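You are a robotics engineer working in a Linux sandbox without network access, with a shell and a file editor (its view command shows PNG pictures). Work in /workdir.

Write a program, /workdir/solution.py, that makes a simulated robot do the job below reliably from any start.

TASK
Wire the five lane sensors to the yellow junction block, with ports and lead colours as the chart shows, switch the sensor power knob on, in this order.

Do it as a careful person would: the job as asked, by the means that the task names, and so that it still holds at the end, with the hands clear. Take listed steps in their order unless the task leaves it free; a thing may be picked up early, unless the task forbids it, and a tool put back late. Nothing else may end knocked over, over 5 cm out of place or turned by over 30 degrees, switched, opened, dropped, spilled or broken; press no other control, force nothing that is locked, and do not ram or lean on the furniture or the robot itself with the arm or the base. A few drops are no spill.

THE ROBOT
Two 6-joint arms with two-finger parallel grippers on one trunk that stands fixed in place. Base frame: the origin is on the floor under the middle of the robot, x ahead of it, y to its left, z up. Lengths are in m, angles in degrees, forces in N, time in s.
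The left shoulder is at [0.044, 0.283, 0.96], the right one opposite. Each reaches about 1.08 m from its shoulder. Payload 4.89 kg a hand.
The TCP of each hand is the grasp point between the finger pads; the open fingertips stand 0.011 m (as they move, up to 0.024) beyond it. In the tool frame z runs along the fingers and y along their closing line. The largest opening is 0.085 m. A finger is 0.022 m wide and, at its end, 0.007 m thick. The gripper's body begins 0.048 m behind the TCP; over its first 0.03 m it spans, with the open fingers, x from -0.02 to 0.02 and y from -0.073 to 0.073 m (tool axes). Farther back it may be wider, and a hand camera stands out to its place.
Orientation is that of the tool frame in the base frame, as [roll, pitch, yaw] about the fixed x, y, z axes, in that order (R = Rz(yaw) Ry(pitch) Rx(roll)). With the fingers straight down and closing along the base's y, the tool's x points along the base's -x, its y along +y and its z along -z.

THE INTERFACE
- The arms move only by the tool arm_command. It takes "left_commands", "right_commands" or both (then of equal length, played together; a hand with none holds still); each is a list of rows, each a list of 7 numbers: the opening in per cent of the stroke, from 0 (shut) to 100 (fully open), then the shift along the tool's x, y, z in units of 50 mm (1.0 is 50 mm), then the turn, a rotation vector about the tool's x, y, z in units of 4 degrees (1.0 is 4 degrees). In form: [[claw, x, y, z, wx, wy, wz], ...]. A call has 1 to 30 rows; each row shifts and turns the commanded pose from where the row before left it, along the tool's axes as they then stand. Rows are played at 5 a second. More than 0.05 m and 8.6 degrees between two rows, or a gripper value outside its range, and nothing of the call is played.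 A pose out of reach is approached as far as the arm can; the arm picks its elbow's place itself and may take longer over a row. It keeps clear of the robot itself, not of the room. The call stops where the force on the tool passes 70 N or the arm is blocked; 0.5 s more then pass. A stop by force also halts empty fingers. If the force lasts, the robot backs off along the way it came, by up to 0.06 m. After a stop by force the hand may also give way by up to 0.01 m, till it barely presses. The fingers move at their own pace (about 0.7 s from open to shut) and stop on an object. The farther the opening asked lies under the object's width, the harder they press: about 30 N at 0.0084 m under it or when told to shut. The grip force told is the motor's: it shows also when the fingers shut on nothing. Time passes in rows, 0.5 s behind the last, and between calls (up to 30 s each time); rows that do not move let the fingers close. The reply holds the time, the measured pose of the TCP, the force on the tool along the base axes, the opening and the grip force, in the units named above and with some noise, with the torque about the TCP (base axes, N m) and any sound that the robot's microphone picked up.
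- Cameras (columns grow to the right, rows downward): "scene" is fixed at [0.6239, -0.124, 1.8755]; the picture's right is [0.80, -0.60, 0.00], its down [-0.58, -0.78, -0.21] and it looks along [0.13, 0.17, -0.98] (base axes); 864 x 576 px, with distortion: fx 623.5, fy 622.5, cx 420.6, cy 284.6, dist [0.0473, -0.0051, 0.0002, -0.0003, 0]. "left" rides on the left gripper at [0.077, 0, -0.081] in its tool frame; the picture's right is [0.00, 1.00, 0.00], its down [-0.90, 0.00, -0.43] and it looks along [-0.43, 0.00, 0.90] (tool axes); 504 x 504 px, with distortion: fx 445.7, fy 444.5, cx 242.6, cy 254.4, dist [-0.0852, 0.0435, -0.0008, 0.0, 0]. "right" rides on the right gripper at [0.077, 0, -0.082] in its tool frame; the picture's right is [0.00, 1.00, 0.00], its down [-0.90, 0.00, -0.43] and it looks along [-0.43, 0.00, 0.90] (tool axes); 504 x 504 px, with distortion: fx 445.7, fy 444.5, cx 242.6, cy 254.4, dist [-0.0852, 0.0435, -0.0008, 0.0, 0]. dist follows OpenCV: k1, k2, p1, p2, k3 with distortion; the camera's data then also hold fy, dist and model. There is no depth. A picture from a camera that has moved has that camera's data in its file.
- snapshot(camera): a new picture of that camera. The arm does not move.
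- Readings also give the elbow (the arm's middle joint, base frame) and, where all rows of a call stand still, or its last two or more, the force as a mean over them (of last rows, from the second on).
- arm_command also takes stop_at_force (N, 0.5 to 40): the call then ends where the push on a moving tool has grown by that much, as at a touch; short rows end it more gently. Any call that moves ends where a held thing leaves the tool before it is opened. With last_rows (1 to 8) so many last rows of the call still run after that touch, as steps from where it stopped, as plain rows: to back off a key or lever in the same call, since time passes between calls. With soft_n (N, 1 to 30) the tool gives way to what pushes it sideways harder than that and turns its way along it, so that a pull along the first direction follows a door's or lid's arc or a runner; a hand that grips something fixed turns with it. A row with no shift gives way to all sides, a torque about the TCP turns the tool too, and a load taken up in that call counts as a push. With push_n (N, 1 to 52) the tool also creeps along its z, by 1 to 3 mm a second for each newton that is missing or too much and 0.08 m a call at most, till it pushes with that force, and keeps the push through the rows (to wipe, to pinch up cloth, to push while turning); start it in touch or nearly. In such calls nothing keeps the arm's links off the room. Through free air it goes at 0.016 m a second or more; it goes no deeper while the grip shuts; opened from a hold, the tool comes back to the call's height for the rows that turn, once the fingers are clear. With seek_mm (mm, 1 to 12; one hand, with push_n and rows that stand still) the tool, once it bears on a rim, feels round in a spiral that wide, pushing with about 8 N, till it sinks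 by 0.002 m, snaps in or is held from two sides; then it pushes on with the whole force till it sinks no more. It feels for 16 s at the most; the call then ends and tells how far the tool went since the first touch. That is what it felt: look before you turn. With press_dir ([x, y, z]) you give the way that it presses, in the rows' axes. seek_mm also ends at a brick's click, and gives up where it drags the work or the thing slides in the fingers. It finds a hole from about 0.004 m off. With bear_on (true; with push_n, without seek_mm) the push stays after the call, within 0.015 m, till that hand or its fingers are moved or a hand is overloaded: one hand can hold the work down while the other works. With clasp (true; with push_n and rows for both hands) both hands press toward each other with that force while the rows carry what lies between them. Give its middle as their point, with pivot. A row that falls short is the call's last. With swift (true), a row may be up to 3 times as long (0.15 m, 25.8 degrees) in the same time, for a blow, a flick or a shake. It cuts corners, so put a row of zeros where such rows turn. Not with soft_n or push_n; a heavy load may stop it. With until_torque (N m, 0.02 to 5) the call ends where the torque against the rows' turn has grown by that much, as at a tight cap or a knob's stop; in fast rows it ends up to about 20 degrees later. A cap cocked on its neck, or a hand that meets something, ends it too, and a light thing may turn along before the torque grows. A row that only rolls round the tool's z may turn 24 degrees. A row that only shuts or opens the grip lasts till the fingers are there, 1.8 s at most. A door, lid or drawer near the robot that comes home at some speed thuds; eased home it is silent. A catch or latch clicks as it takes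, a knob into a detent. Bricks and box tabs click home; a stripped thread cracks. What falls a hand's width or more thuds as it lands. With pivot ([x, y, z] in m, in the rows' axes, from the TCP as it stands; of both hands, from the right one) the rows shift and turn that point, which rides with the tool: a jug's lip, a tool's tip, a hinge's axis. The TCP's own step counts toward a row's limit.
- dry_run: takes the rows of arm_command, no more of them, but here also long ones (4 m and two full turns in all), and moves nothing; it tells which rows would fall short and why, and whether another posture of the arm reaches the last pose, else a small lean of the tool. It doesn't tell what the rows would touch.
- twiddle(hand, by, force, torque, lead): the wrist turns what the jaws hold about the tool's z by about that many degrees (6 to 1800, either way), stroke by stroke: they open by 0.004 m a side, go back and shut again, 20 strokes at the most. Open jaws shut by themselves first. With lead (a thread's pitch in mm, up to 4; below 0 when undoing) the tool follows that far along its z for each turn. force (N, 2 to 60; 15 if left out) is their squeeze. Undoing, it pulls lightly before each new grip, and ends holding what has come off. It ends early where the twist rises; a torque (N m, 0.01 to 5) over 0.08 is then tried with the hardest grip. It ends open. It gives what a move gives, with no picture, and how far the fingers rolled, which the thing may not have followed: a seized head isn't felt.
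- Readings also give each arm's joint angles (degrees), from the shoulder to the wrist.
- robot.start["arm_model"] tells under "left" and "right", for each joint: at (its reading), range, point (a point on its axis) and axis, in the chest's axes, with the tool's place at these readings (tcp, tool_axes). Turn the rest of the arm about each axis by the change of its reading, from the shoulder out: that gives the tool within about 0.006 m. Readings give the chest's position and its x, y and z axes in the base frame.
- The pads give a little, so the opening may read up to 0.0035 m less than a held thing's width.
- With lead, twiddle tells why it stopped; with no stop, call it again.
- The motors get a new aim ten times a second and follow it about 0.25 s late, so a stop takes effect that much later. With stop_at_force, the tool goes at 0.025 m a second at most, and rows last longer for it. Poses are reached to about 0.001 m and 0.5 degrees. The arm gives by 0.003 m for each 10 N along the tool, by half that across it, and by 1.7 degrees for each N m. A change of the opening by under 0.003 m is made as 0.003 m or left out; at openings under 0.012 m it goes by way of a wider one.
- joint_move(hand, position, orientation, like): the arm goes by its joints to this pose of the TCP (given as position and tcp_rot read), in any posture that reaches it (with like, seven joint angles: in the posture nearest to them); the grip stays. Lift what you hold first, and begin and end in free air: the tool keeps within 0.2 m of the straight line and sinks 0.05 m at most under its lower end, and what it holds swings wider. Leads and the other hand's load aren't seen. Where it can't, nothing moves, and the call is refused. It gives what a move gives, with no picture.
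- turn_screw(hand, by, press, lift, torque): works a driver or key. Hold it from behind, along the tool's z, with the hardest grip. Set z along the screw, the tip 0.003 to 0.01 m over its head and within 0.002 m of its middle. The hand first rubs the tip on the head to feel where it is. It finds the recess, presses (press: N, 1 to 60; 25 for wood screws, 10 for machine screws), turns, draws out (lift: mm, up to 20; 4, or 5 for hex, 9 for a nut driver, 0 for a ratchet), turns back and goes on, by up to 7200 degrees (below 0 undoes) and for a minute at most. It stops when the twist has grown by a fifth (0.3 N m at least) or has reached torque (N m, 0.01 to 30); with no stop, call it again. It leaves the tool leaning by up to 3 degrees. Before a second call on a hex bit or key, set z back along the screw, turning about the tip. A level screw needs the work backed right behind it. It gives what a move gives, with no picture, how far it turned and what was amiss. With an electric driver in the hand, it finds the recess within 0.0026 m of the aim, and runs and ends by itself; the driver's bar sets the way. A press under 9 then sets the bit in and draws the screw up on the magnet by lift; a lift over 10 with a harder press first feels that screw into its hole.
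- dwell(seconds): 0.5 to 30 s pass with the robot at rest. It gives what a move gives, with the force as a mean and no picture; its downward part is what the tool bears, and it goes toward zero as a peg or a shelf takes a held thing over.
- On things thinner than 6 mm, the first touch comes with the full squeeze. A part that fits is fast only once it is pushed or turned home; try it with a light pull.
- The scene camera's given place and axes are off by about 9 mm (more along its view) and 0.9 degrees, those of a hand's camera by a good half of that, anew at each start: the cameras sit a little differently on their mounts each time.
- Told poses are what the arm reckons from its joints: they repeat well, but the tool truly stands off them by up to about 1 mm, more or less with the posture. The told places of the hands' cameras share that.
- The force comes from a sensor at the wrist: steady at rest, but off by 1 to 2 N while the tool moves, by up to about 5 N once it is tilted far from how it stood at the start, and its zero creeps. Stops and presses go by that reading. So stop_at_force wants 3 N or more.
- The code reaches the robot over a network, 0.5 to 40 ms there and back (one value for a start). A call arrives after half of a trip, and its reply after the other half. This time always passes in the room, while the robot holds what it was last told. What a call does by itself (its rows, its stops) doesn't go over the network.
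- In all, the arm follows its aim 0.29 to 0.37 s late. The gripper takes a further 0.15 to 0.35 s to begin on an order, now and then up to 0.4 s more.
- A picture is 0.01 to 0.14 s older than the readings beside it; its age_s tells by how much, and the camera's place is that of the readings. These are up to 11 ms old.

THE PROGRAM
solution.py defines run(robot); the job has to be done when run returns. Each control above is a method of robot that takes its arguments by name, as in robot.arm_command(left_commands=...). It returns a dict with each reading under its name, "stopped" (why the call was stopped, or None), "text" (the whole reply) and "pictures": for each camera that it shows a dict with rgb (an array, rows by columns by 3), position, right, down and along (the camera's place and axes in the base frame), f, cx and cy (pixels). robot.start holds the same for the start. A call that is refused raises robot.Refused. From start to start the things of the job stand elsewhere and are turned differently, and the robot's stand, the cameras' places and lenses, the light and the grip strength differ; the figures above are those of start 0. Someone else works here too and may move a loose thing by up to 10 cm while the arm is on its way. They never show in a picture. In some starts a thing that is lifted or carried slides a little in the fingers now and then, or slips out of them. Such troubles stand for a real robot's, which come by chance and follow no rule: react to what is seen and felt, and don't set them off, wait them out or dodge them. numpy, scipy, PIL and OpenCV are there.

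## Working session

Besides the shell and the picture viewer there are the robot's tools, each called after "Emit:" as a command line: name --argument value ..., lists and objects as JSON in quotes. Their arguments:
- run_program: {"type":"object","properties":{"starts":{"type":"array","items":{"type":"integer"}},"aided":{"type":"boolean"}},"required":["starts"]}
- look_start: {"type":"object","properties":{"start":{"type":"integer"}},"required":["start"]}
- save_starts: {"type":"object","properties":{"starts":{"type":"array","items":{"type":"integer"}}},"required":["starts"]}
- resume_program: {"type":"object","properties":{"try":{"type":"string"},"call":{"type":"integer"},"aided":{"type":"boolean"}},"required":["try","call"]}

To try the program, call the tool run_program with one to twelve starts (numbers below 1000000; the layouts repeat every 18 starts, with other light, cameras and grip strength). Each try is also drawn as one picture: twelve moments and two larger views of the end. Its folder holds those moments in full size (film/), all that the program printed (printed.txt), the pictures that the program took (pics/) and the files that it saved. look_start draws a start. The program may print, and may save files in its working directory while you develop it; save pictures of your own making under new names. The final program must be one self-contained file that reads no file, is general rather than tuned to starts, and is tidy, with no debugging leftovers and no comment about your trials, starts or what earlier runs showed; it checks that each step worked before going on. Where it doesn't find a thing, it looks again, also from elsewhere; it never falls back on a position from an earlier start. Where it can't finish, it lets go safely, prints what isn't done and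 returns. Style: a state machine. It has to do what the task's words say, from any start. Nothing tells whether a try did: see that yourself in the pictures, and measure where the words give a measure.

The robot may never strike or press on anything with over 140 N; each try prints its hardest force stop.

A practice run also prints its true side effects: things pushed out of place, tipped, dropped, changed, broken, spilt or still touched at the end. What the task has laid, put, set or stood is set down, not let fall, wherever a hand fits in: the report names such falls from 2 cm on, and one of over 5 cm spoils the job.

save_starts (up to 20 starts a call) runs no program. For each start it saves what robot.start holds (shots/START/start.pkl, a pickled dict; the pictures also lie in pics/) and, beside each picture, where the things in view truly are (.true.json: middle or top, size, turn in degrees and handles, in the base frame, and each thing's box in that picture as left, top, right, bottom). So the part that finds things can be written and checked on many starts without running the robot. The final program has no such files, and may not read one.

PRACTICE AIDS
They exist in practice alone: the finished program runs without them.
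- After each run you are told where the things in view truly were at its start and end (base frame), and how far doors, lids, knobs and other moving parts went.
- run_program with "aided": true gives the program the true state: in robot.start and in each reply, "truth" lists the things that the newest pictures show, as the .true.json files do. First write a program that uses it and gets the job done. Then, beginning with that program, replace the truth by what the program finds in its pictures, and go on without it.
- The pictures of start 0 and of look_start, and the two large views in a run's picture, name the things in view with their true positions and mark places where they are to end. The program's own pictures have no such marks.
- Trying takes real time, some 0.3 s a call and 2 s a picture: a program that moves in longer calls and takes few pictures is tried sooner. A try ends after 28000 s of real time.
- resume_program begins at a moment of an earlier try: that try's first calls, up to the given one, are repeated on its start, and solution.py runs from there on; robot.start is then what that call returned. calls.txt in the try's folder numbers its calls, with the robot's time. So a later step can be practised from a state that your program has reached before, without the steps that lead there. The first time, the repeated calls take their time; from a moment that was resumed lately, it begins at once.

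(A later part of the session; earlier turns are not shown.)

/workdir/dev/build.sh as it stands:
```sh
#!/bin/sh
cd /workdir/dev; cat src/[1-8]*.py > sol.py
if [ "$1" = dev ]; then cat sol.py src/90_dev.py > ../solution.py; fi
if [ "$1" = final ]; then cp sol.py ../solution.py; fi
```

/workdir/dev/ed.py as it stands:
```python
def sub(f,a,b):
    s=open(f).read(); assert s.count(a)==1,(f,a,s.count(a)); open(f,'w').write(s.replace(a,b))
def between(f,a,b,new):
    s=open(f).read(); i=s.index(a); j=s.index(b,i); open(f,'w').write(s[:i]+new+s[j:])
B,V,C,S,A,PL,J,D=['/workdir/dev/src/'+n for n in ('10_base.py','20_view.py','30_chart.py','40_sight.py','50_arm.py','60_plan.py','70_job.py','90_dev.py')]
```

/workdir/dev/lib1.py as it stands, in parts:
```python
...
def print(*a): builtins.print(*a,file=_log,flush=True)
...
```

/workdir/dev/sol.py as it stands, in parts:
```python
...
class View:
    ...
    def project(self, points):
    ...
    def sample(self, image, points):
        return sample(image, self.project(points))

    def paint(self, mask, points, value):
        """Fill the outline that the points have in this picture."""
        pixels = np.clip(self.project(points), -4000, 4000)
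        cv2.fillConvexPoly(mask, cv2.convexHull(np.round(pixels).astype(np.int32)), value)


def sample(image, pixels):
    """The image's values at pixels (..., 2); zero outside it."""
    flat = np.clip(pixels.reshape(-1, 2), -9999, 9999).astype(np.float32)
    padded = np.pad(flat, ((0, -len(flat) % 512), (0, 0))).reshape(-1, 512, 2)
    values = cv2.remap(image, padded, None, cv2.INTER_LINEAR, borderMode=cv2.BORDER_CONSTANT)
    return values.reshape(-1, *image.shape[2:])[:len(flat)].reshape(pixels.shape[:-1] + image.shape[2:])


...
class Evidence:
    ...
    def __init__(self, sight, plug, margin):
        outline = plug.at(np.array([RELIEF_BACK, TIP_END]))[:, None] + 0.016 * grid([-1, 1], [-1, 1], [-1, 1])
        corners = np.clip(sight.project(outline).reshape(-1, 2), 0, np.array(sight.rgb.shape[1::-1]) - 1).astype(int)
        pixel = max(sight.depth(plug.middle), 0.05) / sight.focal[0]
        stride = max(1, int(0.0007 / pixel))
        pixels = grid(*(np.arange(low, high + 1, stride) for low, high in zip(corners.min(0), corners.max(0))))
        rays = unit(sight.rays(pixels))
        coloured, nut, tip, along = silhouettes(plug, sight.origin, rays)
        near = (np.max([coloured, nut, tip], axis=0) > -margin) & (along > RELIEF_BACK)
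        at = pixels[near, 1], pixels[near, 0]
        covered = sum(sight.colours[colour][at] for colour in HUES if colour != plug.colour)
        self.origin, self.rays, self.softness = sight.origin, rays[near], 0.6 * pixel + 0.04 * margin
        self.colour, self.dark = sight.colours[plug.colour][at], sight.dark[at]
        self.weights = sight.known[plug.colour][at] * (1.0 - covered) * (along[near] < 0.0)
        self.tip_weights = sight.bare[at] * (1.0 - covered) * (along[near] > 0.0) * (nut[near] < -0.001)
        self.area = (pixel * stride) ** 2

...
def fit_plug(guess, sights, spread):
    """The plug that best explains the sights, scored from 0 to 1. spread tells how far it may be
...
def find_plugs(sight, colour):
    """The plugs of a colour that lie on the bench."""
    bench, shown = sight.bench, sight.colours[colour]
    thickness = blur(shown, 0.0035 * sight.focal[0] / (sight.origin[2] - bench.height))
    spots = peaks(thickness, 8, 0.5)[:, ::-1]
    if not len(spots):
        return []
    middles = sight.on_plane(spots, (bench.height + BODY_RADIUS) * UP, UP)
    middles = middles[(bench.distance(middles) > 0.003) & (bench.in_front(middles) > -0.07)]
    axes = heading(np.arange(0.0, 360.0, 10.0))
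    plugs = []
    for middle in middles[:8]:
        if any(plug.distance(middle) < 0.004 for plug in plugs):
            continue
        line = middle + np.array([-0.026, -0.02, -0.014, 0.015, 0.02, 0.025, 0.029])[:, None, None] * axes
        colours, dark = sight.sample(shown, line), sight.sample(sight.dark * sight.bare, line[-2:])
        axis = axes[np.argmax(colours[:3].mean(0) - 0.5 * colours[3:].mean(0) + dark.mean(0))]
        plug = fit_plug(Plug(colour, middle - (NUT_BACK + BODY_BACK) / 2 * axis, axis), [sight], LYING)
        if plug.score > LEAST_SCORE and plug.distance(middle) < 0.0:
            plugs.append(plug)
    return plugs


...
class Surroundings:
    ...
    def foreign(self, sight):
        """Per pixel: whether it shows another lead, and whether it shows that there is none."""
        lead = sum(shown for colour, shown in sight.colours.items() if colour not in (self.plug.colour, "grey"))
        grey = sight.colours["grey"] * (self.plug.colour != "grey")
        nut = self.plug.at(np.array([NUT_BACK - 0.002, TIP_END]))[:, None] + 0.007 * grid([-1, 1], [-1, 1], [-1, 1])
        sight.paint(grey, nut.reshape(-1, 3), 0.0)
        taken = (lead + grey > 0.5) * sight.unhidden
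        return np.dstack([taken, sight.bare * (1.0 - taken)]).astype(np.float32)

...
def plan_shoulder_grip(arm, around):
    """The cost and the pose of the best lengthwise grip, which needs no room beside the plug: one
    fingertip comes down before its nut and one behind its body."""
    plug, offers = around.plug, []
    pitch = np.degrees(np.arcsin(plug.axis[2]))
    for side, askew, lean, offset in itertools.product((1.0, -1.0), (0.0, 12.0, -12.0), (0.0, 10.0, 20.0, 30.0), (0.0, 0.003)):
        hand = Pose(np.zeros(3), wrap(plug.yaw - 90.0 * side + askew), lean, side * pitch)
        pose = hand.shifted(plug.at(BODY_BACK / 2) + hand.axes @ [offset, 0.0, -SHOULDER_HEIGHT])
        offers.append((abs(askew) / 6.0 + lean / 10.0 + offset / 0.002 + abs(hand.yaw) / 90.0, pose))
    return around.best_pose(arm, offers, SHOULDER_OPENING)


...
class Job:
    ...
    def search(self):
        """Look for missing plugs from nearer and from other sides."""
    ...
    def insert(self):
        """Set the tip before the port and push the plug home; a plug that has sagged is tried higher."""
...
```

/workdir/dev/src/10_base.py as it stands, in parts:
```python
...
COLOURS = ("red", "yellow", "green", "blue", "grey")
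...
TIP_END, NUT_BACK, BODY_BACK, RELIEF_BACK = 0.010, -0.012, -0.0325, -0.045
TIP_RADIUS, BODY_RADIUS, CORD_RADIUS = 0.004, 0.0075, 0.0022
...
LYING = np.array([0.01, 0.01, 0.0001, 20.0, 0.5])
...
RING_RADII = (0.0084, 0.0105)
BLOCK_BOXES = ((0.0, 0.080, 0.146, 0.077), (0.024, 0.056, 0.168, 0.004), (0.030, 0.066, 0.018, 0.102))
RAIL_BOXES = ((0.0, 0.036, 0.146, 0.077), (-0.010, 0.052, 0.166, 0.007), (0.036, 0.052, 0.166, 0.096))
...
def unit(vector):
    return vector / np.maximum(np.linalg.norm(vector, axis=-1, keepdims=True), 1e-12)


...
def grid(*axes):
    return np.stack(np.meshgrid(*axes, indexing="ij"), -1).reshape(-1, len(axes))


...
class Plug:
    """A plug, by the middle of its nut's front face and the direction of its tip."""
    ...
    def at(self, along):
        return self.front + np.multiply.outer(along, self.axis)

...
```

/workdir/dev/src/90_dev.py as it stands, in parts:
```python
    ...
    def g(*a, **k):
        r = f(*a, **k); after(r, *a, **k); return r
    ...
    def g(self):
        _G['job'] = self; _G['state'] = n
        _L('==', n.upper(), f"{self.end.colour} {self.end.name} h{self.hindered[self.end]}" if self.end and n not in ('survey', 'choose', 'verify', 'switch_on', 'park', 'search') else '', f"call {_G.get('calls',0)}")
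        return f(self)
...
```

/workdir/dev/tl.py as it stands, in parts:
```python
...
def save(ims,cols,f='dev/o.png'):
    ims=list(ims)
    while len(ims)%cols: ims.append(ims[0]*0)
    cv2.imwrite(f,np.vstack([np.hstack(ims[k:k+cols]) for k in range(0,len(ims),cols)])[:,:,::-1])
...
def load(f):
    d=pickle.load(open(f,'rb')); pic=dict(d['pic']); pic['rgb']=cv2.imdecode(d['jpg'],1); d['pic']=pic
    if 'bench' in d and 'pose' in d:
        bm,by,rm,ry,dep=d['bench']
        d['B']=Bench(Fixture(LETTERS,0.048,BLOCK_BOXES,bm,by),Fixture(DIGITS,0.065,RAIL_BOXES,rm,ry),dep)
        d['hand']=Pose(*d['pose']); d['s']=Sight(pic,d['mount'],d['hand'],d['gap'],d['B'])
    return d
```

View /workdir/dev/o.png

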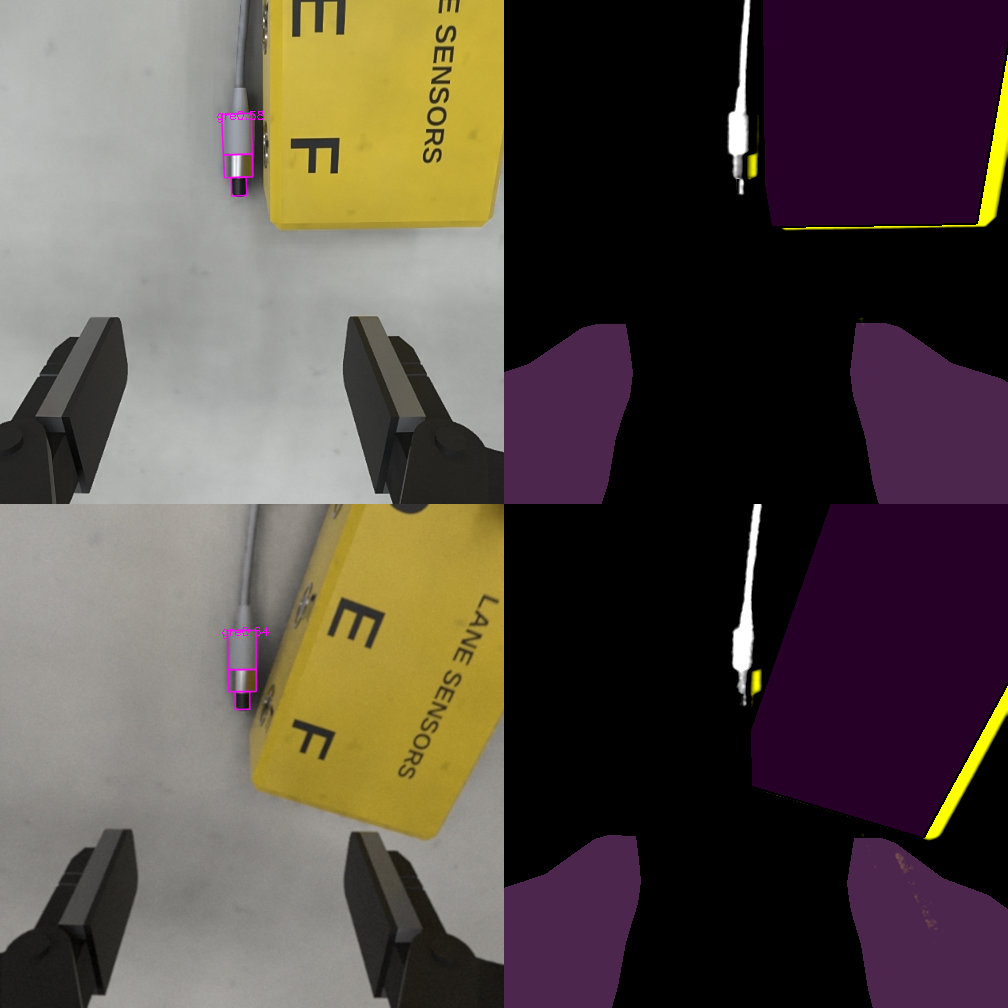

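```bash
cd /workdir && python - <<'EOF'
import sys; sys.path.insert(0,'dev')
from ed import *
sub(B,"((0.0, 0.080, 0.146, 0.077), (0.024","((0.0, 0.085, 0.147, 0.077), (0.024")
between(PL,"        lead = sum(shown for colour, shown in sight.colours.items()","        return np.dstack([taken",'''        leads = sum(shown for colour, shown in sight.colours.items() if colour != self.plug.colour)
        nut = self.plug.at(np.array([NUT_BACK + 0.005, TIP_END - 0.005]))[:, None] + BODY_RADIUS * grid([-1, 1], [-1, 1], [-1, 1])
        sight.paint(leads, nut.reshape(-1, 3), 0.0)
        taken = (leads > 0.5) * sight.unhidden
''')
sub(PL,"abs(askew) / 6.0 + lean / 10.0 + offset / 0.002","abs(askew) / 3.0 + (lean / 10.0) ** 2 + offset / 0.002")
sub(PL,"(0.0, 12.0, -12.0), (0.0, 10.0, 20.0, 30.0), (0.0, 0.003)):","(0.0, 10.0, -10.0), np.arange(0.0, 31.0, 6.0), (0.0, 0.003)):")
sub(S,'''        self.weights = sight.known[plug.colour][at] * (1.0 - covered) * (along[near] < 0.0)
''','''        mirroring = (nut[near] > 0.0) & (coloured[near] < -0.003)
        self.weights = sight.known[plug.colour][at] * (1.0 - covered) * (along[near] < 0.0) * ~mirroring
''')
sub(S,'''        plug = fit_plug(Plug(colour, middle - (NUT_BACK + BODY_BACK) / 2 * axis, axis), [sight], LYING)
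''','''        plug = Plug(colour, middle, axis)
        for way in (axis, -axis):
            if plug.score < 0.75:
                fitted = fit_plug(Plug(colour, middle - (NUT_BACK + BODY_BACK) / 2 * way, way), [sight], LYING)
                plug = max(plug, fitted, key=lambda fit: fit.score)
''')
EOF
sh dev/build.sh dev; cat > dev/t7.py <<'EOF'
import sys; sys.path.insert(0,'dev')
from tl import *
np.set_printoptions(suppress=True,precision=1)
from multiprocessing import Pool
def one(f):
    d=load(f); s=d['s']; out=[]
    if not d['truth']: return out
    for c in COLOURS:
        T=[np.array(t['centre']) for t in d['truth'] if t['name']==c+' plug']
        P=find_plugs(s,c)
        for p in P:
            e=min([np.linalg.norm(np.cross(t-p.at(-0.0175),unit(t-s.origin))) for t in T],default=1)
            t=min(T,key=lambda t:np.linalg.norm(t-p.middle)) if T else np.zeros(3)
            if t[2]<0.77: out.append((f,c,'found',round(p.score,2),round(e*1000,1)))
        for t in T:
            px=s.project(t)
            if t[2]<0.77 and px.min()>40 and px.max()<464 and s.sample(s.bare,t)>0.9 and not any(np.linalg.norm(t-p.at(-0.0175))<0.012 for p in P): out.append((f,c,'missed',0,0))
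    return out
fs=sorted(f for pat in sys.argv[1:] for f in glob.glob(pat))
R=[r for o in Pool(2).map(one,fs) for r in o]
for c in COLOURS:
    F=np.array([r[3:] for r in R if r[1]==c and r[2]=='found'])
    if len(F): print(c,len(F),'score pct',np.percentile(F[:,0],[0,5,50]).round(2).tolist(),'err',np.percentile(F[:,1],[50,95,100]),'missed',sum(r[1]==c and r[2]=='missed' for r in R))
for r in [r for r in R if r[2]=='missed' or r[4]>4][:25]: print(r)
EOF
time python dev/t7.py 'runs/009*/p*examine*.pkl' 'runs/007*/p*examine*.pkl'
```

```text
red 55 score pct [0.49, 0.72, 0.9] err [  1.2   2.1 108.5] missed 0
yellow 47 score pct [0.57, 0.79, 0.91] err [ 1.2  1.9 28.8] missed 0
green 34 score pct [0.87, 0.88, 0.89] err [1.  1.7 2.1] missed 0
blue 66 score pct [0.53, 0.73, 0.9] err [  1.3   2.2 197.9] missed 0
grey 59 score pct [0.5, 0.6, 0.81] err [ 0.9  2.  12.4] missed 0
('runs/007_start12/p015_examine_left.pkl', 'grey', 'found', np.float64(0.88), np.float64(12.4))
('runs/007_start16/p030_examine_right.pkl', 'blue', 'found', np.float64(0.7), np.float64(21.1))
('runs/009_start11/p028_examine_left.pkl', 'red', 'found', np.float64(0.49), np.float64(108.5))
('runs/009_start11/p062_examine_left.pkl', 'yellow', 'found', np.float64(0.59), np.float64(28.8))
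('runs/009_start4/p015_examine_left.pkl', 'red', 'found', np.float64(0.5), np.float64(22.7))
('runs/009_start5/p033_examine_right.pkl', 'blue', 'found', np.float64(0.67), np.float64(8.6))
('runs/009_start5/p033_examine_right.pkl', 'grey', 'found', np.float64(0.81), np.float64(11.0))
('runs/009_start9/p045_examine_left.pkl', 'blue', 'found', np.float64(0.53), np.float64(197.9))
real	1m29.626s
user	2m56.356s
sys	0m0.929s
```

Emit:
run_program --starts '[20,22,23,26,35,19,21,24,28,32]' --aided true

```text
start 20: the program ran to its end; ended at 720 s after 337 calls; force stops 0; side effects: none; picture: runs/011_start20/film.png
truly, at the start (base frame, m): yellow lead middle [0.664, 0.226, 0.743]; yellow plug middle [0.698, 0.567, 0.747], turned 2.0 degrees; yellow plug middle [0.63, -0.115, 0.747], turned 0.0 degrees; red lead middle [0.76, 0.073, 0.744]; red plug middle [0.669, 0.407, 0.748], turned -153.0 degrees; red plug middle [0.797, -0.263, 0.747], turned -20.0 degrees; blue lead middle [0.673, 0.134, 0.743]; blue plug middle [0.71, 0.473, 0.747], turned 177.0 degrees; blue plug middle [0.638, -0.206, 0.747], turned -2.0 degrees; green lead middle [0.81, 0.112, 0.743]; green plug middle [0.745, 0.459, 0.747], turned 125.0 degrees; green plug middle [0.865, -0.237, 0.747], turned 95.0 degrees; grey lead middle [0.751, 0.082, 0.744]; grey plug middle [0.792, 0.421, 0.747], turned 174.0 degrees; grey plug middle [0.754, -0.259, 0.747], turned 6.0 degrees; sensor power knob middle [0.918, -0.025, 0.829], turned to 0.0 degrees (shut 0.0, open 90.0)
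truly, at the end (base frame, m): yellow lead middle [0.728, 0.149, 0.76]; yellow plug middle [0.853, 0.4, 0.779], turned 75.0 degrees; yellow plug middle [0.853, -0.097, 0.78], turned 80.0 degrees; red lead middle [0.737, 0.209, 0.755]; red plug middle [0.853, 0.465, 0.78], turned -89.0 degrees; red plug middle [0.853, -0.001, 0.78], turned 91.0 degrees; blue lead middle [0.712, 0.073, 0.753]; blue plug middle [0.853, 0.27, 0.78], turned -91.0 degrees; blue plug middle [0.853, -0.145, 0.78], turned -89.0 degrees; green lead middle [0.784, 0.104, 0.753]; green plug middle [0.853, 0.206, 0.779], turned -60.0 degrees; green plug middle [0.853, 0.047, 0.78], turned -90.0 degrees; grey lead middle [0.731, 0.143, 0.758]; grey plug middle [0.853, 0.335, 0.78], turned -91.0 degrees; grey plug middle [0.853, 0.095, 0.78], turned -90.0 degrees; sensor power knob middle [0.918, -0.025, 0.829], turned to 90.0 degrees (shut 0.0, open 90.0)
truly, parts that move: sensor power knob turns from 0 (shut) to 90 (open) degrees: 0 at the start, 0 to 90 on the way, 90 at the end
All five sensors are wired and the power is on.

start 22: the program ran to its end; ended at 633 s after 307 calls; force stops 0; side effects: none; picture: runs/011_start22/film.png
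truly, at the start (base frame, m): yellow lead middle [0.603, 0.247, 0.743]; yellow plug middle [0.609, 0.59, 0.747], turned 5.0 degrees; yellow plug middle [0.597, -0.095, 0.747], turned 4.0 degrees; red lead middle [0.633, 0.167, 0.743]; red plug middle [0.654, 0.521, 0.747], turned 0.0 degrees; red plug middle [0.613, -0.187, 0.747], turned -1.0 degrees; blue lead middle [0.696, 0.228, 0.743]; blue plug middle [0.711, 0.57, 0.747], turned 10.0 degrees; blue plug middle [0.683, -0.114, 0.747], turned 1.0 degrees; green lead middle [0.807, 0.108, 0.743]; green plug middle [0.801, 0.462, 0.747], turned 2.0 degrees; green plug middle [0.813, -0.246, 0.747], turned -179.0 degrees; grey lead middle [0.785, 0.255, 0.744]; grey plug middle [0.761, 0.595, 0.747], turned 5.0 degrees; grey plug middle [0.851, -0.076, 0.747], turned -155.0 degrees; sensor power knob middle [0.918, 0.025, 0.829], turned to 0.0 degrees (shut 0.0, open 90.0)
truly, at the end (base frame, m): yellow lead middle [0.729, 0.209, 0.757]; yellow plug middle [0.852, 0.45, 0.78], turned -85.0 degrees; yellow plug middle [0.853, -0.047, 0.78], turned 93.0 degrees; red lead middle [0.709, 0.288, 0.753]; red plug middle [0.853, 0.515, 0.78], turned -86.0 degrees; red plug middle [0.853, 0.049, 0.78], turned 93.0 degrees; blue lead middle [0.709, 0.128, 0.753]; blue plug middle [0.852, 0.32, 0.78], turned -74.0 degrees; blue plug middle [0.853, -0.095, 0.78], turned -60.0 degrees; green lead middle [0.78, 0.13, 0.753]; green plug middle [0.853, 0.255, 0.78], turned 73.0 degrees; green plug middle [0.853, 0.097, 0.78], turned -89.0 degrees; grey lead middle [0.769, 0.249, 0.755]; grey plug middle [0.853, 0.385, 0.78], turned -1.0 degrees; grey plug middle [0.853, 0.145, 0.78], turned -91.0 degrees; sensor power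 knob middle [0.918, 0.025, 0.829], turned to 90.0 degrees (shut 0.0, open 90.0)
truly, parts that move: sensor power knob turns from 0 (shut) to 90 (open) degrees: 0 at the start, 0 to 90 on the way, 90 at the end
All five sensors are wired and the power is on.

start 23: the program ran to its end; ended at 637 s after 309 calls; force stops 0; side effects: none; picture: runs/011_start23/film.png
truly, at the start (base frame, m): yellow lead middle [0.615, -0.084, 0.745]; yellow plug middle [0.614, 0.258, 0.747], turned -8.0 degrees; yellow plug middle [0.615, -0.426, 0.747], turned 177.0 degrees; red lead middle [0.699, 0.136, 0.743]; red plug middle [0.675, 0.49, 0.747], turned 7.0 degrees; red plug middle [0.724, -0.217, 0.747], turned 7.0 degrees; blue lead middle [0.615, 0.0, 0.743]; blue plug middle [0.648, 0.336, 0.747], turned -6.0 degrees; blue plug middle [0.654, -0.338, 0.747], turned 17.0 degrees; green lead middle [0.802, -0.056, 0.743]; green plug middle [0.742, 0.294, 0.747], turned 180.0 degrees; green plug middle [0.869, -0.403, 0.747], turned -170.0 degrees; grey lead middle [0.822, 0.11, 0.743]; grey plug middle [0.796, 0.452, 0.747], turned 177.0 degrees; grey plug middle [0.862, -0.229, 0.747], turned 178.0 degrees; sensor power knob middle [0.918, -0.125, 0.829], turned to 0.0 degrees (shut 0.0, open 90.0)
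truly, at the end (base frame, m): yellow lead middle [0.734, 0.047, 0.761]; yellow plug middle [0.853, 0.3, 0.78], turned -90.0 degrees; yellow plug middle [0.853, -0.197, 0.78], turned 91.0 degrees; red lead middle [0.717, 0.134, 0.752]; red plug middle [0.853, 0.365, 0.78], turned -86.0 degrees; red plug middle [0.853, -0.101, 0.78], turned -84.0 degrees; blue lead middle [0.706, -0.032, 0.755]; blue plug middle [0.853, 0.17, 0.78], turned -79.0 degrees; blue plug middle [0.853, -0.245, 0.78], turned -85.0 degrees; green lead middle [0.69, -0.012, 0.753]; green plug middle [0.853, 0.105, 0.78], turned -21.0 degrees; green plug middle [0.853, -0.053, 0.78], turned -94.0 degrees; grey lead middle [0.773, 0.102, 0.755]; grey plug middle [0.853, 0.235, 0.78], turned -84.0 degrees; grey plug middle [0.853, -0.005, 0.78], turned -93.0 degrees; sensor power knob middle [0.918, -0.125, 0.829], turned to 90.0 degrees (shut 0.0, open 90.0)
truly, parts that move: sensor power knob turns from 0 (shut) to 90 (open) degrees: 0 at the start, 0 to 90 on the way, 90 at the end
All five sensors are wired and the power is on.

start 26: the program ran to its end; ended at 587 s after 287 calls; force stops 0; side effects: none; picture: runs/011_start26/film.png
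truly, at the start (base frame, m): yellow lead middle [0.611, 0.015, 0.743]; yellow plug middle [0.625, 0.357, 0.747], turned 3.0 degrees; yellow plug middle [0.597, -0.328, 0.747], turned 2.0 degrees; red lead middle [0.72, -0.079, 0.744]; red plug middle [0.669, 0.261, 0.747], turned -8.0 degrees; red plug middle [0.774, -0.421, 0.748], turned 148.0 degrees; blue lead middle [0.804, 0.095, 0.743]; blue plug middle [0.801, 0.429, 0.748], turned 30.0 degrees; blue plug middle [0.816, -0.243, 0.748], turned 97.0 degrees; green lead middle [0.715, -0.014, 0.743]; green plug middle [0.748, 0.338, 0.747], turned 166.0 degrees; green plug middle [0.681, -0.367, 0.747], turned 120.0 degrees; grey lead middle [0.791, -0.012, 0.744]; grey plug middle [0.815, 0.329, 0.748], turned 173.0 degrees; grey plug middle [0.788, -0.355, 0.748], turned 8.0 degrees; sensor power knob middle [0.918, -0.175, 0.829], turned to 0.0 degrees (shut 0.0, open 90.0)
truly, at the end (base frame, m): yellow lead middle [0.726, 0.001, 0.762]; yellow plug middle [0.853, 0.25, 0.78], turned -82.0 degrees; yellow plug middle [0.853, -0.247, 0.78], turned -91.0 degrees; red lead middle [0.717, 0.057, 0.756]; red plug middle [0.853, 0.315, 0.78], turned 80.0 degrees; red plug middle [0.853, -0.151, 0.78], turned 92.0 degrees; blue lead middle [0.726, -0.066, 0.755]; blue plug middle [0.853, 0.12, 0.78], turned 77.0 degrees; blue plug middle [0.853, -0.295, 0.78], turned -90.0 degrees; green lead middle [0.679, -0.041, 0.754]; green plug middle [0.853, 0.055, 0.78], turned -88.0 degrees; green plug middle [0.853, -0.103, 0.78], turned -111.0 degrees; grey lead middle [0.717, 0.021, 0.754]; grey plug middle [0.853, 0.185, 0.78], turned -85.0 degrees; grey plug middle [0.853, -0.055, 0.78], turned -112.0 degrees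; sensor power knob middle [0.918, -0.175, 0.829], turned to 90.0 degrees (shut 0.0, open 90.0)
truly, parts that move: sensor power knob turns from 0 (shut) to 90 (open) degrees: 0 at the start, 0 to 90 on the way, 90 at the end
All five sensors are wired and the power is on.

start 35: the program ran to its end; ended at 591 s after 298 calls; force stops 0; side effects: none; picture: runs/011_start35/film.png
truly, at the start (base frame, m): yellow lead middle [0.744, 0.003, 0.744]; yellow plug middle [0.831, 0.325, 0.747], turned -33.0 degrees; yellow plug middle [0.701, -0.333, 0.747], turned 16.0 degrees; red lead middle [0.641, 0.055, 0.743]; red plug middle [0.646, 0.41, 0.747], turned 3.0 degrees; red plug middle [0.637, -0.299, 0.747], turned 2.0 degrees; blue lead middle [0.822, 0.222, 0.743]; blue plug middle [0.808, 0.564, 0.747], turned -178.0 degrees; blue plug middle [0.842, -0.119, 0.747], turned 5.0 degrees; green lead middle [0.793, 0.145, 0.743]; green plug middle [0.748, 0.493, 0.747], turned -178.0 degrees; green plug middle [0.841, -0.204, 0.747], turned -178.0 degrees; grey lead middle [0.787, 0.134, 0.744]; grey plug middle [0.798, 0.476, 0.747], turned -2.0 degrees; grey plug middle [0.779, -0.208, 0.747], turned 176.0 degrees; sensor power knob middle [0.918, -0.075, 0.829], turned to 0.0 degrees (shut 0.0, open 90.0)
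truly, at the end (base frame, m): yellow lead middle [0.734, 0.088, 0.756]; yellow plug middle [0.853, 0.35, 0.78], turned 90.0 degrees; yellow plug middle [0.853, -0.147, 0.78], turned 17.0 degrees; red lead middle [0.71, 0.174, 0.755]; red plug middle [0.853, 0.415, 0.78], turned 43.0 degrees; red plug middle [0.853, -0.051, 0.78], turned -86.0 degrees; blue lead middle [0.776, 0.065, 0.756]; blue plug middle [0.853, 0.22, 0.78], turned -74.0 degrees; blue plug middle [0.853, -0.195, 0.78], turned 90.0 degrees; green lead middle [0.786, 0.104, 0.758]; green plug middle [0.853, 0.155, 0.78], turned -86.0 degrees; green plug middle [0.852, -0.003, 0.78], turned -89.0 degrees; grey lead middle [0.733, 0.19, 0.761]; grey plug middle [0.853, 0.285, 0.78], turned -96.0 degrees; grey plug middle [0.852, 0.045, 0.78], turned -97.0 degrees; sensor power knob middle [0.918, -0.075, 0.829], turned to 90.0 degrees (shut 0.0, open 90.0)
truly, parts that move: sensor power knob turns from 0 (shut) to 90 (open) degrees: 0 at the start, 0 to 90 on the way, 90 at the end
All five sensors are wired and the power is on.

start 19: the program ran to its end; ended at 684 s after 334 calls; force stops 0; side effects: none; picture: runs/011_start19/film.png
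truly, at the start (base frame, m): yellow lead middle [0.678, 0.239, 0.744]; yellow plug middle [0.711, 0.578, 0.747], turned -2.0 degrees; yellow plug middle [0.629, -0.098, 0.747], turned 174.0 degrees; red lead middle [0.664, 0.03, 0.745]; red plug middle [0.653, 0.36, 0.747], turned -16.0 degrees; red plug middle [0.731, -0.306, 0.747], turned 177.0 degrees; blue lead middle [0.67, 0.112, 0.746]; blue plug middle [0.687, 0.445, 0.747], turned 19.0 degrees; blue plug middle [0.631, -0.227, 0.747], turned 176.0 degrees; green lead middle [0.738, 0.049, 0.743]; green plug middle [0.807, 0.395, 0.747], turned 160.0 degrees; green plug middle [0.68, -0.296, 0.747], turned 178.0 degrees; grey lead middle [0.845, 0.222, 0.743]; grey plug middle [0.862, 0.56, 0.747], turned -14.0 degrees; grey plug middle [0.843, -0.119, 0.747], turned 177.0 degrees; sensor power knob middle [0.918, -0.025, 0.829], turned to 0.0 degrees (shut 0.0, open 90.0)
truly, at the end (base frame, m): yellow lead middle [0.728, 0.146, 0.757]; yellow plug middle [0.853, 0.4, 0.78], turned -89.0 degrees; yellow plug middle [0.853, -0.097, 0.78], turned -128.0 degrees; red lead middle [0.713, 0.21, 0.759]; red plug middle [0.852, 0.465, 0.78], turned -77.0 degrees; red plug middle [0.853, -0.001, 0.78], turned 95.0 degrees; blue lead middle [0.719, 0.093, 0.756]; blue plug middle [0.852, 0.27, 0.78], turned 135.0 degrees; blue plug middle [0.853, -0.145, 0.78], turned -90.0 degrees; green lead middle [0.676, 0.147, 0.755]; green plug middle [0.853, 0.205, 0.78], turned -36.0 degrees; green plug middle [0.853, 0.047, 0.78], turned 105.0 degrees; grey lead middle [0.711, 0.174, 0.757]; grey plug middle [0.853, 0.335, 0.78], turned -89.0 degrees; grey plug middle [0.853, 0.095, 0.78], turned -93.0 degrees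; sensor power knob middle [0.918, -0.025, 0.829], turned to 90.0 degrees (shut 0.0, open 90.0)
truly, parts that move: sensor power knob turns from 0 (shut) to 90 (open) degrees: 0 at the start, 0 to 90 on the way, 90 at the end
All five sensors are wired and the power is on.

start 21: the program ran to its end; ended at 604 s after 303 calls; force stops 0; side effects: none; picture: runs/011_start21/film.png
truly, at the start (base frame, m): yellow lead middle [0.712, 0.154, 0.745]; yellow plug middle [0.708, 0.495, 0.747], turned 177.0 degrees; yellow plug middle [0.718, -0.186, 0.748], turned 1.0 degrees; red lead middle [0.641, -0.04, 0.744]; red plug middle [0.672, 0.313, 0.747], turned 175.0 degrees; red plug middle [0.612, -0.393, 0.747], turned -4.0 degrees; blue lead middle [0.67, -0.038, 0.743]; blue plug middle [0.602, 0.297, 0.747], turned 28.0 degrees; blue plug middle [0.739, -0.374, 0.747], turned 17.0 degrees; green lead middle [0.699, -0.037, 0.744]; green plug middle [0.755, 0.312, 0.747], turned 168.0 degrees; green plug middle [0.654, -0.384, 0.747], turned -179.0 degrees; grey lead middle [0.84, 0.005, 0.743]; grey plug middle [0.827, 0.348, 0.747], turned 176.0 degrees; grey plug middle [0.855, -0.337, 0.747], turned 179.0 degrees; sensor power knob middle [0.918, -0.125, 0.829], turned to 0.0 degrees (shut 0.0, open 90.0)
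truly, at the end (base frame, m): yellow lead middle [0.729, 0.048, 0.756]; yellow plug middle [0.853, 0.3, 0.78], turned 67.0 degrees; yellow plug middle [0.853, -0.197, 0.78], turned 85.0 degrees; red lead middle [0.723, 0.107, 0.753]; red plug middle [0.853, 0.365, 0.779], turned -75.0 degrees; red plug middle [0.853, -0.101, 0.781], turned -33.0 degrees; blue lead middle [0.706, -0.029, 0.755]; blue plug middle [0.853, 0.17, 0.78], turned -36.0 degrees; blue plug middle [0.853, -0.245, 0.78], turned -12.0 degrees; green lead middle [0.779, -0.064, 0.762]; green plug middle [0.853, 0.105, 0.78], turned 69.0 degrees; green plug middle [0.853, -0.054, 0.78], turned 100.0 degrees; grey lead middle [0.724, 0.046, 0.756]; grey plug middle [0.853, 0.235, 0.78], turned 90.0 degrees; grey plug middle [0.853, -0.005, 0.78], turned -89.0 degrees; sensor power knob middle [0.918, -0.125, 0.829], turned to 90.0 degrees (shut 0.0, open 90.0)
truly, parts that move: sensor power knob turns from 0 (shut) to 90 (open) degrees: 0 at the start, 0 to 90 on the way, 90 at the end
All five sensors are wired and the power is on.

start 24: the program ran to its end; ended at 589 s after 307 calls; force stops 0; side effects: none; picture: runs/011_start24/film.png
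truly, at the start (base frame, m): yellow lead middle [0.731, 0.003, 0.743]; yellow plug middle [0.763, 0.342, 0.747], turned -13.0 degrees; yellow plug middle [0.733, -0.34, 0.747], turned 10.0 degrees; red lead middle [0.616, 0.003, 0.743]; red plug middle [0.605, 0.357, 0.747], turned 5.0 degrees; red plug middle [0.628, -0.352, 0.747], turned 4.0 degrees; blue lead middle [0.706, 0.112, 0.743]; blue plug middle [0.714, 0.454, 0.747], turned 7.0 degrees; blue plug middle [0.701, -0.231, 0.747], turned 4.0 degrees; green lead middle [0.829, 0.129, 0.743]; green plug middle [0.838, 0.484, 0.747], turned 171.0 degrees; green plug middle [0.823, -0.225, 0.747], turned 167.0 degrees; grey lead middle [0.784, 0.152, 0.743]; grey plug middle [0.782, 0.494, 0.747], turned 176.0 degrees; grey plug middle [0.787, -0.191, 0.747], turned 177.0 degrees; sensor power knob middle [0.918, -0.075, 0.829], turned to 0.0 degrees (shut 0.0, open 90.0)
truly, at the end (base frame, m): yellow lead middle [0.73, 0.101, 0.754]; yellow plug middle [0.853, 0.35, 0.78], turned -75.0 degrees; yellow plug middle [0.853, -0.147, 0.78], turned -89.0 degrees; red lead middle [0.605, -0.066, 0.634]; red plug middle [0.54, -0.073, 0.324], turned 25.0 degrees; red plug middle [0.853, -0.051, 0.78], turned 75.0 degrees; blue lead middle [0.715, 0.043, 0.755]; blue plug middle [0.853, 0.22, 0.78], turned -73.0 degrees; blue plug middle [0.853, -0.195, 0.78], turned -84.0 degrees; green lead middle [0.682, 0.041, 0.754]; green plug middle [0.853, 0.155, 0.78], turned -31.0 degrees; green plug middle [0.853, -0.003, 0.779], turned -102.0 degrees; grey lead middle [0.697, 0.116, 0.754]; grey plug middle [0.853, 0.285, 0.78], turned -81.0 degrees; grey plug middle [0.853, 0.045, 0.78], turned 101.0 degrees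; sensor power knob middle [0.918, -0.075, 0.829], turned to 0.0 degrees (shut 0.0, open 90.0)
truly, parts that move: sensor power knob turns from 0 (shut) to 90 (open) degrees: 0 at the start, 0 to 0 on the way, 0 at the end
Stopped: a plug wasn't found.
Not done: the red lead at sensor 1.
Not done: the power is not on.

start 28: the program ran to its end; ended at 565 s after 281 calls; force stops 0; side effects: none; picture: runs/011_start28/film.png
truly, at the start (base frame, m): yellow lead middle [0.623, 0.09, 0.743]; yellow plug middle [0.637, 0.432, 0.747], turned 3.0 degrees; yellow plug middle [0.609, -0.252, 0.747], turned 2.0 degrees; red lead middle [0.714, 0.246, 0.743]; red plug middle [0.761, 0.598, 0.747], turned -4.0 degrees; red plug middle [0.668, -0.105, 0.747], turned -5.0 degrees; blue lead middle [0.833, 0.235, 0.744]; blue plug middle [0.85, 0.575, 0.747], turned 175.0 degrees; blue plug middle [0.809, -0.106, 0.748], turned -12.0 degrees; green lead middle [0.684, 0.137, 0.743]; green plug middle [0.726, 0.489, 0.747], turned 165.0 degrees; green plug middle [0.644, -0.215, 0.747], turned 159.0 degrees; grey lead middle [0.808, 0.093, 0.743]; grey plug middle [0.772, 0.432, 0.747], turned 170.0 degrees; grey plug middle [0.851, -0.247, 0.747], turned -178.0 degrees; sensor power knob middle [0.918, -0.025, 0.829], turned to 0.0 degrees (shut 0.0, open 90.0)
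truly, at the end (base frame, m): yellow lead middle [0.727, 0.151, 0.763]; yellow plug middle [0.853, 0.4, 0.78], turned -86.0 degrees; yellow plug middle [0.853, -0.097, 0.78], turned -89.0 degrees; red lead middle [0.735, 0.227, 0.752]; red plug middle [0.853, 0.465, 0.78], turned -89.0 degrees; red plug middle [0.853, -0.001, 0.78], turned 82.0 degrees; blue lead middle [0.726, 0.087, 0.755]; blue plug middle [0.853, 0.27, 0.78], turned 85.0 degrees; blue plug middle [0.853, -0.145, 0.78], turned -90.0 degrees; green lead middle [0.675, 0.129, 0.755]; green plug middle [0.853, 0.205, 0.779], turned -52.0 degrees; green plug middle [0.853, 0.047, 0.78], turned 93.0 degrees; grey lead middle [0.709, 0.16, 0.755]; grey plug middle [0.852, 0.335, 0.78], turned -88.0 degrees; grey plug middle [0.853, 0.095, 0.78], turned -93.0 degrees; sensor power knob middle [0.918, -0.025, 0.829], turned to 90.0 degrees (shut 0.0, open 90.0)
truly, parts that move: sensor power knob turns from 0 (shut) to 90 (open) degrees: 0 at the start, 0 to 90 on the way, 90 at the end
All five sensors are wired and the power is on.

start 32: the program ran to its end; ended at 1005 s after 481 calls; force stops 0; side effects: none; picture: runs/011_start32/film.png
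truly, at the start (base frame, m): yellow lead middle [0.614, 0.046, 0.743]; yellow plug middle [0.604, 0.388, 0.747], turned 7.0 degrees; yellow plug middle [0.623, -0.296, 0.747], turned 6.0 degrees; red lead middle [0.786, 0.252, 0.743]; red plug middle [0.756, 0.605, 0.748], turned 168.0 degrees; red plug middle [0.841, -0.097, 0.748], turned 13.0 degrees; blue lead middle [0.661, 0.16, 0.743]; blue plug middle [0.679, 0.502, 0.747], turned 9.0 degrees; blue plug middle [0.645, -0.182, 0.747], turned 0.0 degrees; green lead middle [0.763, 0.038, 0.743]; green plug middle [0.845, 0.371, 0.748], turned -37.0 degrees; green plug middle [0.736, -0.314, 0.748], turned 119.0 degrees; grey lead middle [0.816, 0.151, 0.743]; grey plug middle [0.811, 0.493, 0.748], turned 163.0 degrees; grey plug middle [0.814, -0.192, 0.747], turned 178.0 degrees; sensor power knob middle [0.918, -0.025, 0.829], turned to 0.0 degrees (shut 0.0, open 90.0)
truly, at the end (base frame, m): yellow lead middle [0.73, 0.144, 0.758]; yellow plug middle [0.853, 0.4, 0.78], turned -87.0 degrees; yellow plug middle [0.853, -0.097, 0.78], turned -96.0 degrees; red lead middle [0.753, 0.196, 0.755]; red plug middle [0.853, 0.465, 0.78], turned -90.0 degrees; red plug middle [0.853, -0.001, 0.78], turned 76.0 degrees; blue lead middle [0.71, 0.078, 0.753]; blue plug middle [0.853, 0.27, 0.78], turned -79.0 degrees; blue plug middle [0.853, -0.145, 0.78], turned -22.0 degrees; green lead middle [0.727, 0.194, 0.75]; green plug middle [0.855, 0.477, 0.747], turned -25.0 degrees; green plug middle [0.853, 0.047, 0.78], turned -104.0 degrees; grey lead middle [0.794, 0.226, 0.756]; grey plug middle [0.853, 0.335, 0.78], turned -89.0 degrees; grey plug middle [0.853, 0.095, 0.78], turned -89.0 degrees; sensor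 power knob middle [0.918, -0.025, 0.829], turned to 0.0 degrees (shut 0.0, open 90.0)
truly, parts that move: sensor power knob turns from 0 (shut) to 90 (open) degrees: 0 at the start, 0 to 0 on the way, 0 at the end
Stopped: the green lead at sensor 5 didn't succeed.
Not done: the green lead at sensor 5.
Not done: the power is not on.
```

```bash
cd /workdir; python dev/seq.py 011; grep -h "loose" runs/011_start24/log.txt | grep -o "^[0-9]* \|'[1C]:red[^']*'" | tr '\n' ' '; echo; grep -v "pic p" runs/011_start32/log.txt | grep -A12 "EXAMINE green 5" | grep -v "loose\|==.*CHOOSE\|SURVEY\|option"| cut -c1-170 | head -40
```

```text
011_start19 684 END cpu 32 |  A:.DRAW(g32.0) ?3 5:pci ?3 A:pci B:pci C:pci 3:pci E:pci 4:p!g!d F:pci 4:p!g.LAY 4:pci 2:pcir 1:pci VERIFY K K
011_start20 720 END cpu 34 |  5:pcisr A:pci B:pci C:pcis 3:p!gcis 4:pcis E: E:.DRAW(g32.4)!g 1:p!gcis 2:pcis E:p!g!d F:pci E:pci VERIFY K K
011_start21 604 END cpu 30 |  5:pci A:pci B:pci 4:pci C:pcis 3:pci 1:pci 2:pci E:p(g3.1) E:pcir F:pci VERIFY K K
011_start22 633 END cpu 26 |  A:.DRAW(g0.0) 5:pci B:pci 4:pci C:pcis 3:pci A:.DRAW(g32.0) A:pci 2:pci E:pcis F:pci 1:pci VERIFY K K
011_start23 637 END cpu 34 |  A:.DRAW(g31.5)!g A:.DRAW(g32.1) 5:pci A:pci B:pci 4:pci C:pci 2:pci 3:pci 1:pci E:pci F:pci VERIFY K K
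011_start24 589 END cpu 33 |  5:pci A:pci B:pci 4:pci C:pci ?1 3:pci ?1 2:pci ?1 E:pci ?1 F:pci ?1 SEARCH ?1 ?1 ?1 ?1 ?1 VERIFY ?1 SEARCH ?1 ?1 ?1 ?1 ?1 VERIFY ?1 SEARCH ?1 ?1 ?1 ?1 ?1 GIVEUP
011_start26 587 END cpu 30 |  B:pci 4:pci 5:pci A:pci C:pci 3:pci 2:pci E:pci F:pci 1:pci VERIFY K K
011_start28 565 END cpu 21 |  A:pci B:pci 4:pci 5:pci C:pci 3:pci 2:pci E:pci F:pci 1:pci VERIFY K K
011_start32 1005 END cpu 59 |  5:.DRAW(g0.0) A:pci.RESEATrsr.RESEATrsr C:.DRAW(g32.0) B:pci 4:pci C:pci 3:.DRAW(g0.0) 5:.DRAW(g0.0) E:pci F:pci 3:.DRAW(g0.0) 5:.DRAW(g0.0) 3:.DRAW(g0.0) 5:.DRAW(g0.0) ?5 2:pci 1:.DRAW(g32.0) 1:pci 3:pci 5:.DRAW!g(g19.7) 5:.DRAW(g20.1) 5: 5: 5: 5:.DRAW!POP VERIFY 1:pci 5:.DRAW 5:.DRAW GIVEUP
011_start35 591 END cpu 24 |  B:.DRAW(g32.0) 5:pci B:pci A:pci 4:pci C:pci 3:pci 2:pcir 1:pci F:pci E:pci VERIFY K K
35  '1:red [605 351] y92 s0.84' 'C:red [ 629 -346] y-88 s0.85' 87  '1:red [605 350] y92 s0.83' 'C:red [ 629 -346] y-88 s0.85' 135  '1:red [605 350] y92 s0.83' 'C:red [ 629 -346] y-88 s0.84' 187  '1:red [605 351] y92 s0.83' 'C:red [ 626 -341] y-80 s0.85' 235  '1:red [605 351] y92 s0.84' 'C:red [ 626 -341] y-80 s0.84' 287  334  372  414  454  458  461  465  470  474  508  511  514  519  523  528  562  565  568  572  577  582  
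42 == EXAMINE green 5 h0 call 30
47   above <green [844.5 371.2 747.7] y58 p0 s0.89> err [-0.5  0.2 -0.3]
47   pinch plan 5 inf None 
47 == DRAW_CLEAR green 5 h1 call 32
47   shoulder plan 6.5 ([841.8 373.6 750.2] y-22 l12 r0)
56   descend True [-0.9 -0.2 -0.6] [0.8, -0.2, 0.3]
58     grip 0.0 gap 0.0 f 18.3 [-0.6, -2.4, 5.7]
58   clearing ([841.8 373.6 750.2] y-22 l12 r0) -> ([721.8 453.6 750.2] y-22 l12 r0)
--
406 == EXAMINE green 5 h1 call 190
412   above <green [853.3 404.9 747.7] y60 p0 s0.89> err [-0.7 -0.1 -0.3]
412   pinch plan 5 inf None 
412 == DRAW_CLEAR green 5 h2 call 192
412   shoulder plan 10.8 ([850.1 407.3 749.4] y-20 l24 r0)
422   descend True [ 0.2 -0.   0.5] [1.6, -1.6, -0.2]
424     grip 0.0 gap 0.0 f 23.9 [-1.1, -3.0, 5.1]
424   clearing ([850.1 407.3 749.4] y-20 l24 r0) -> ([730.1 447.3 749.4] y-20 l24 r0)
--
554 == EXAMINE green 5 h2 call 257
559   above <green [855.  419.4 747.7] y65 p0 s0.89> err [-0.   0.4 -0.3]
559   pinch plan 5 inf None 
559 == DRAW_CLEAR green 5 h3 call 259
559   shoulder plan 8.2 ([851.8 421.6 749.8] y-15 l18 r0)
568   descend True [ 0.4 -0.3 -0.5] [1.0, -1.3, -0.1]
570     grip 0.0 gap 0.0 f 23.8 [-0.5, -3.3, 6.2]
570   clearing ([851.8 421.6 749.8] y-15 l18 r0) -> ([731.8 461.6 749.8] y-15 l18 r0)
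--
606 == EXAMINE green 5 h3 call 280
611   above <green [856.8 431.8 747.7] y69 p0 s0.89> err [-0.2 -0.2 -0.3]
611   pinch plan 5 inf None 
611 == DRAW_CLEAR green 5 h4 call 282
611   shoulder plan 8.2 ([853.4 433.7 749.8] y-11 l18 r0)
620   descend True [ 0.3 -0.7 -0.6] [1.4, -0.8, -0.4]
622     grip 0.0 gap 0.0 f 23.9 [-1.4, -3.6, 6.6]
622   clearing ([853.4 433.7 749.8] y-11 l18 r0) -> ([733.4 453.7 749.8] y-11 l18 r0)
--
793 == EXAMINE green 5 h4 call 369
798   above <green [853.4 458.9 747.7] y61 p0 s0.89> err [-0.6 -0.1  0.7]
798   pinch plan 5 inf None 
798 == DRAW_CLEAR green 5 h5 call 371
```

```bash
cd /workdir && cat > dev/sg.py <<'EOF'
import re,glob,sys
for f in sorted(f for p in sys.argv[1:] for f in glob.glob(f'runs/{p}_*/log.txt')):
    L=open(f).read().split('\n')
    for i,l in enumerate(L):
        if 'shoulder plan' in l and 'None' not in l:
            a=[x for x in L[:i] if '  above <' in x or 'raised <' in x][-1]
            m=re.search(r'<(\w+) \[(.*?)\] y(-?\d+) p(-?\d+).*?(err .*)?$',a); h=re.search(r'\(\[(.*?)\] y(-?\d+) l(-?\d+) r(-?\d+)',l)
            nxt=L[i+1:i+8]; g=next((x for x in nxt if 'grip 0.0' in x),''); ds=next((x for x in nxt if 'descend' in x),'')
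            ask=(int(h[2])-int(m[3]))%180-90
            print(f[5:16],m[1][:3],m[2],'y',m[3],m[5],'| askew',ask,'lean',h[3],'z',h[1].split()[-1],'|',ds.split('descend')[-1][:24],'|',g.split('gap')[-1])
EOF
python dev/sg.py 010 011
python - <<'EOF'
import sys; sys.path.insert(0,'dev')
from tl import *
fs=sorted(glob.glob('runs/011_start32/p*examine_left.pkl'))
ims=[np.rot90(load(f)['pic']['rgb'],2) for f in (fs[0],fs[2],fs[4])]
fs=sorted(glob.glob('runs/011_start24/p*survey*.pkl'))
ims+=[np.rot90(load(f)['pic']['rgb'],2) for f in (fs[9],fs[10],fs[11])]
save(ims,3)
EOF
```

```text
010_start5/ gre  856.5 -248.1  747.  y -89 err [-1.5 -0.1 -1. ] | askew -12 lean 30 z 748.3 |  True [ 0.4 -0.1  0.2] [ |  0.0 f 16.2 [-0.6, 2.1, 2.8]
010_start5/ gre  861.7 -264.9  747.  y -87 err [-0.3  0.1  0. ] | askew 0 lean 10 z 749.7 |  True [-0.1  0.1  0.2] [ |  0.032 f 25.9 [-0.3, 0.5, 2.0]
011_start19 gre  842.4 -118.8  747.8 y -91 err [-0.6  0.2  0.8] | askew 0 lean 0 z 751. |  True [0.7 0.  0.3] [-0. |  0.032 f 31.5 [-0.8, -0.4, -0.5]
011_start20 yel  630.5 -114.7  746.6 y -96 err [ 1.5  0.3 -1.4] | askew -10 lean 30 z 747.8 |  True [-0.2 -0.3  0.4] [ |  0.0324 f 41.2 [-1.0, 1.8, 6.3]
011_start22 gre 850.9 -76.5 747.7 y -64 err [-0.1 -0.5  0.7] | askew -10 lean 18 z 750.7 |  True [ 0.   0.4 -0. ] [ |  0.0 f 19.9 [-2.2, 0.7, 4.9]
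011_start22 gre  847.8 -106.1  747.7 y -80 err [-1.2 -1.1 -0.3] | askew 0 lean 0 z 750.9 |  True [-0.6  0.9  0. ] [ |  0.032 f 29.8 [0.6, -0.2, 0.7]
011_start23 gre  862.6 -228.4  747.4 y -85 err [0.6 0.6 0.4] | askew 0 lean 24 z 749.1 |  True [-0.1 -0.5  0.2] [ |  0.0315 f 42.8 [0.5, 0.1, 1.2]
011_start23 gre  862.6 -216.8  747.4 y -84 err [0.6 1.2 0.4] | askew 0 lean 24 z 749.1 |  True [-0.2  0.9 -0.5] [ |  0.0321 f 43.2 [0.4, 0.7, 1.1]
011_start32 gre 844.5 371.2 747.7 y 58 err [-0.5  0.2 -0.3] | askew 10 lean 12 z 750.2 |  True [-0.9 -0.2 -0.6] [ |  0.0 f 18.3 [-0.6, -2.4, 5.7]
011_start32 red 845.3 -96.3 747.7 y -74 err [ 0.3 -0.3 -0.3] | askew 0 lean 12 z 750.8 |  True [ 0.4 -0.2 -0.4] [ |  0.032 f 34.1 [0.0, 0.4, 3.6]
011_start32 gre 778.3 526.8 747.7 y 97 err [-0.7  0.8  0.7] | askew -10 lean 0 z 750.9 |  True [-0.6  0.3  1. ] [ |  0.0 f 24.3 [-0.6, -0.8, 4.0]
011_start32 gre 853.3 404.9 747.7 y 60 err [-0.7 -0.1 -0.3] | askew 10 lean 24 z 749.4 |  True [ 0.2 -0.   0.5] [ |  0.0 f 23.9 [-1.1, -3.0, 5.1]
011_start32 gre 778.4 534.2 747.7 y 101 err [-0.6  0.2  0.7] | askew -10 lean 0 z 750.9 |  True [-0.1  0.4  0.5] [ |  0.0 f 24.1 [0.1, 0.6, 3.9]
011_start32 gre 855.  419.4 747.7 y 65 err [-0.   0.4 -0.3] | askew 10 lean 18 z 749.8 |  True [ 0.4 -0.3 -0.5] [ |  0.0 f 23.8 [-0.5, -3.3, 6.2]
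011_start32 gre 778.2 537.8 747.7 y 102 err [-0.8 -0.2  0.7] | askew -10 lean 0 z 750.9 |  True [ 0.2 -0.   0.8] [ |  0.0 f 23.7 [-0.8, 1.3, 3.4]
011_start32 gre 856.8 431.8 747.7 y 69 err [-0.2 -0.2 -0.3] | askew 10 lean 18 z 749.8 |  True [ 0.3 -0.7 -0.6] [ |  0.0 f 23.9 [-1.4, -3.6, 6.6]
011_start32 red 761.5 542.4 747.7 y 100 err [-0.5 -0.6  0.7] | askew 0 lean 6 z 750.6 |  True [ 0.2 -0.5 -0.4] [ |  0.032 f 33.5 [0.6, -0.9, -0.2]
011_start32 gre 853.4 458.9 747.7 y 61 err [-0.6 -0.1  0.7] | askew 10 lean 18 z 750.7 |  True [-0.8  0.5  1.5] [ |  0.0197 f 33.7 [-2.0, 7.5, 0.4]
011_start32 gre 853.4 473.  747.7 y 64 err [-0.6 -0.   0.7] | askew 10 lean 0 z 750.9 |  True [0.4 0.2 0.1] [0.1 |  0.0201 f 33.8 [-4.8, 0.9, 4.3]
011_start32 gre 852.6 475.  747.7 y 66 err [-1.4 -0.   0.7] | askew 10 lean 30 z 749. |  True [0.7 0.6 0.7] [1.6 |  0.0143 f 34.2 [-7.1, -13.0, 3.0]
011_start35 gre  840.6 -205.1  748.1 y -81 err [-0.4 -1.1  1.1] | askew 0 lean 0 z 751.3 |  True [ 0.  -0.4 -0. ] [ |  0.032 f 25.5 [-0.7, -0.4, 1.1]
```

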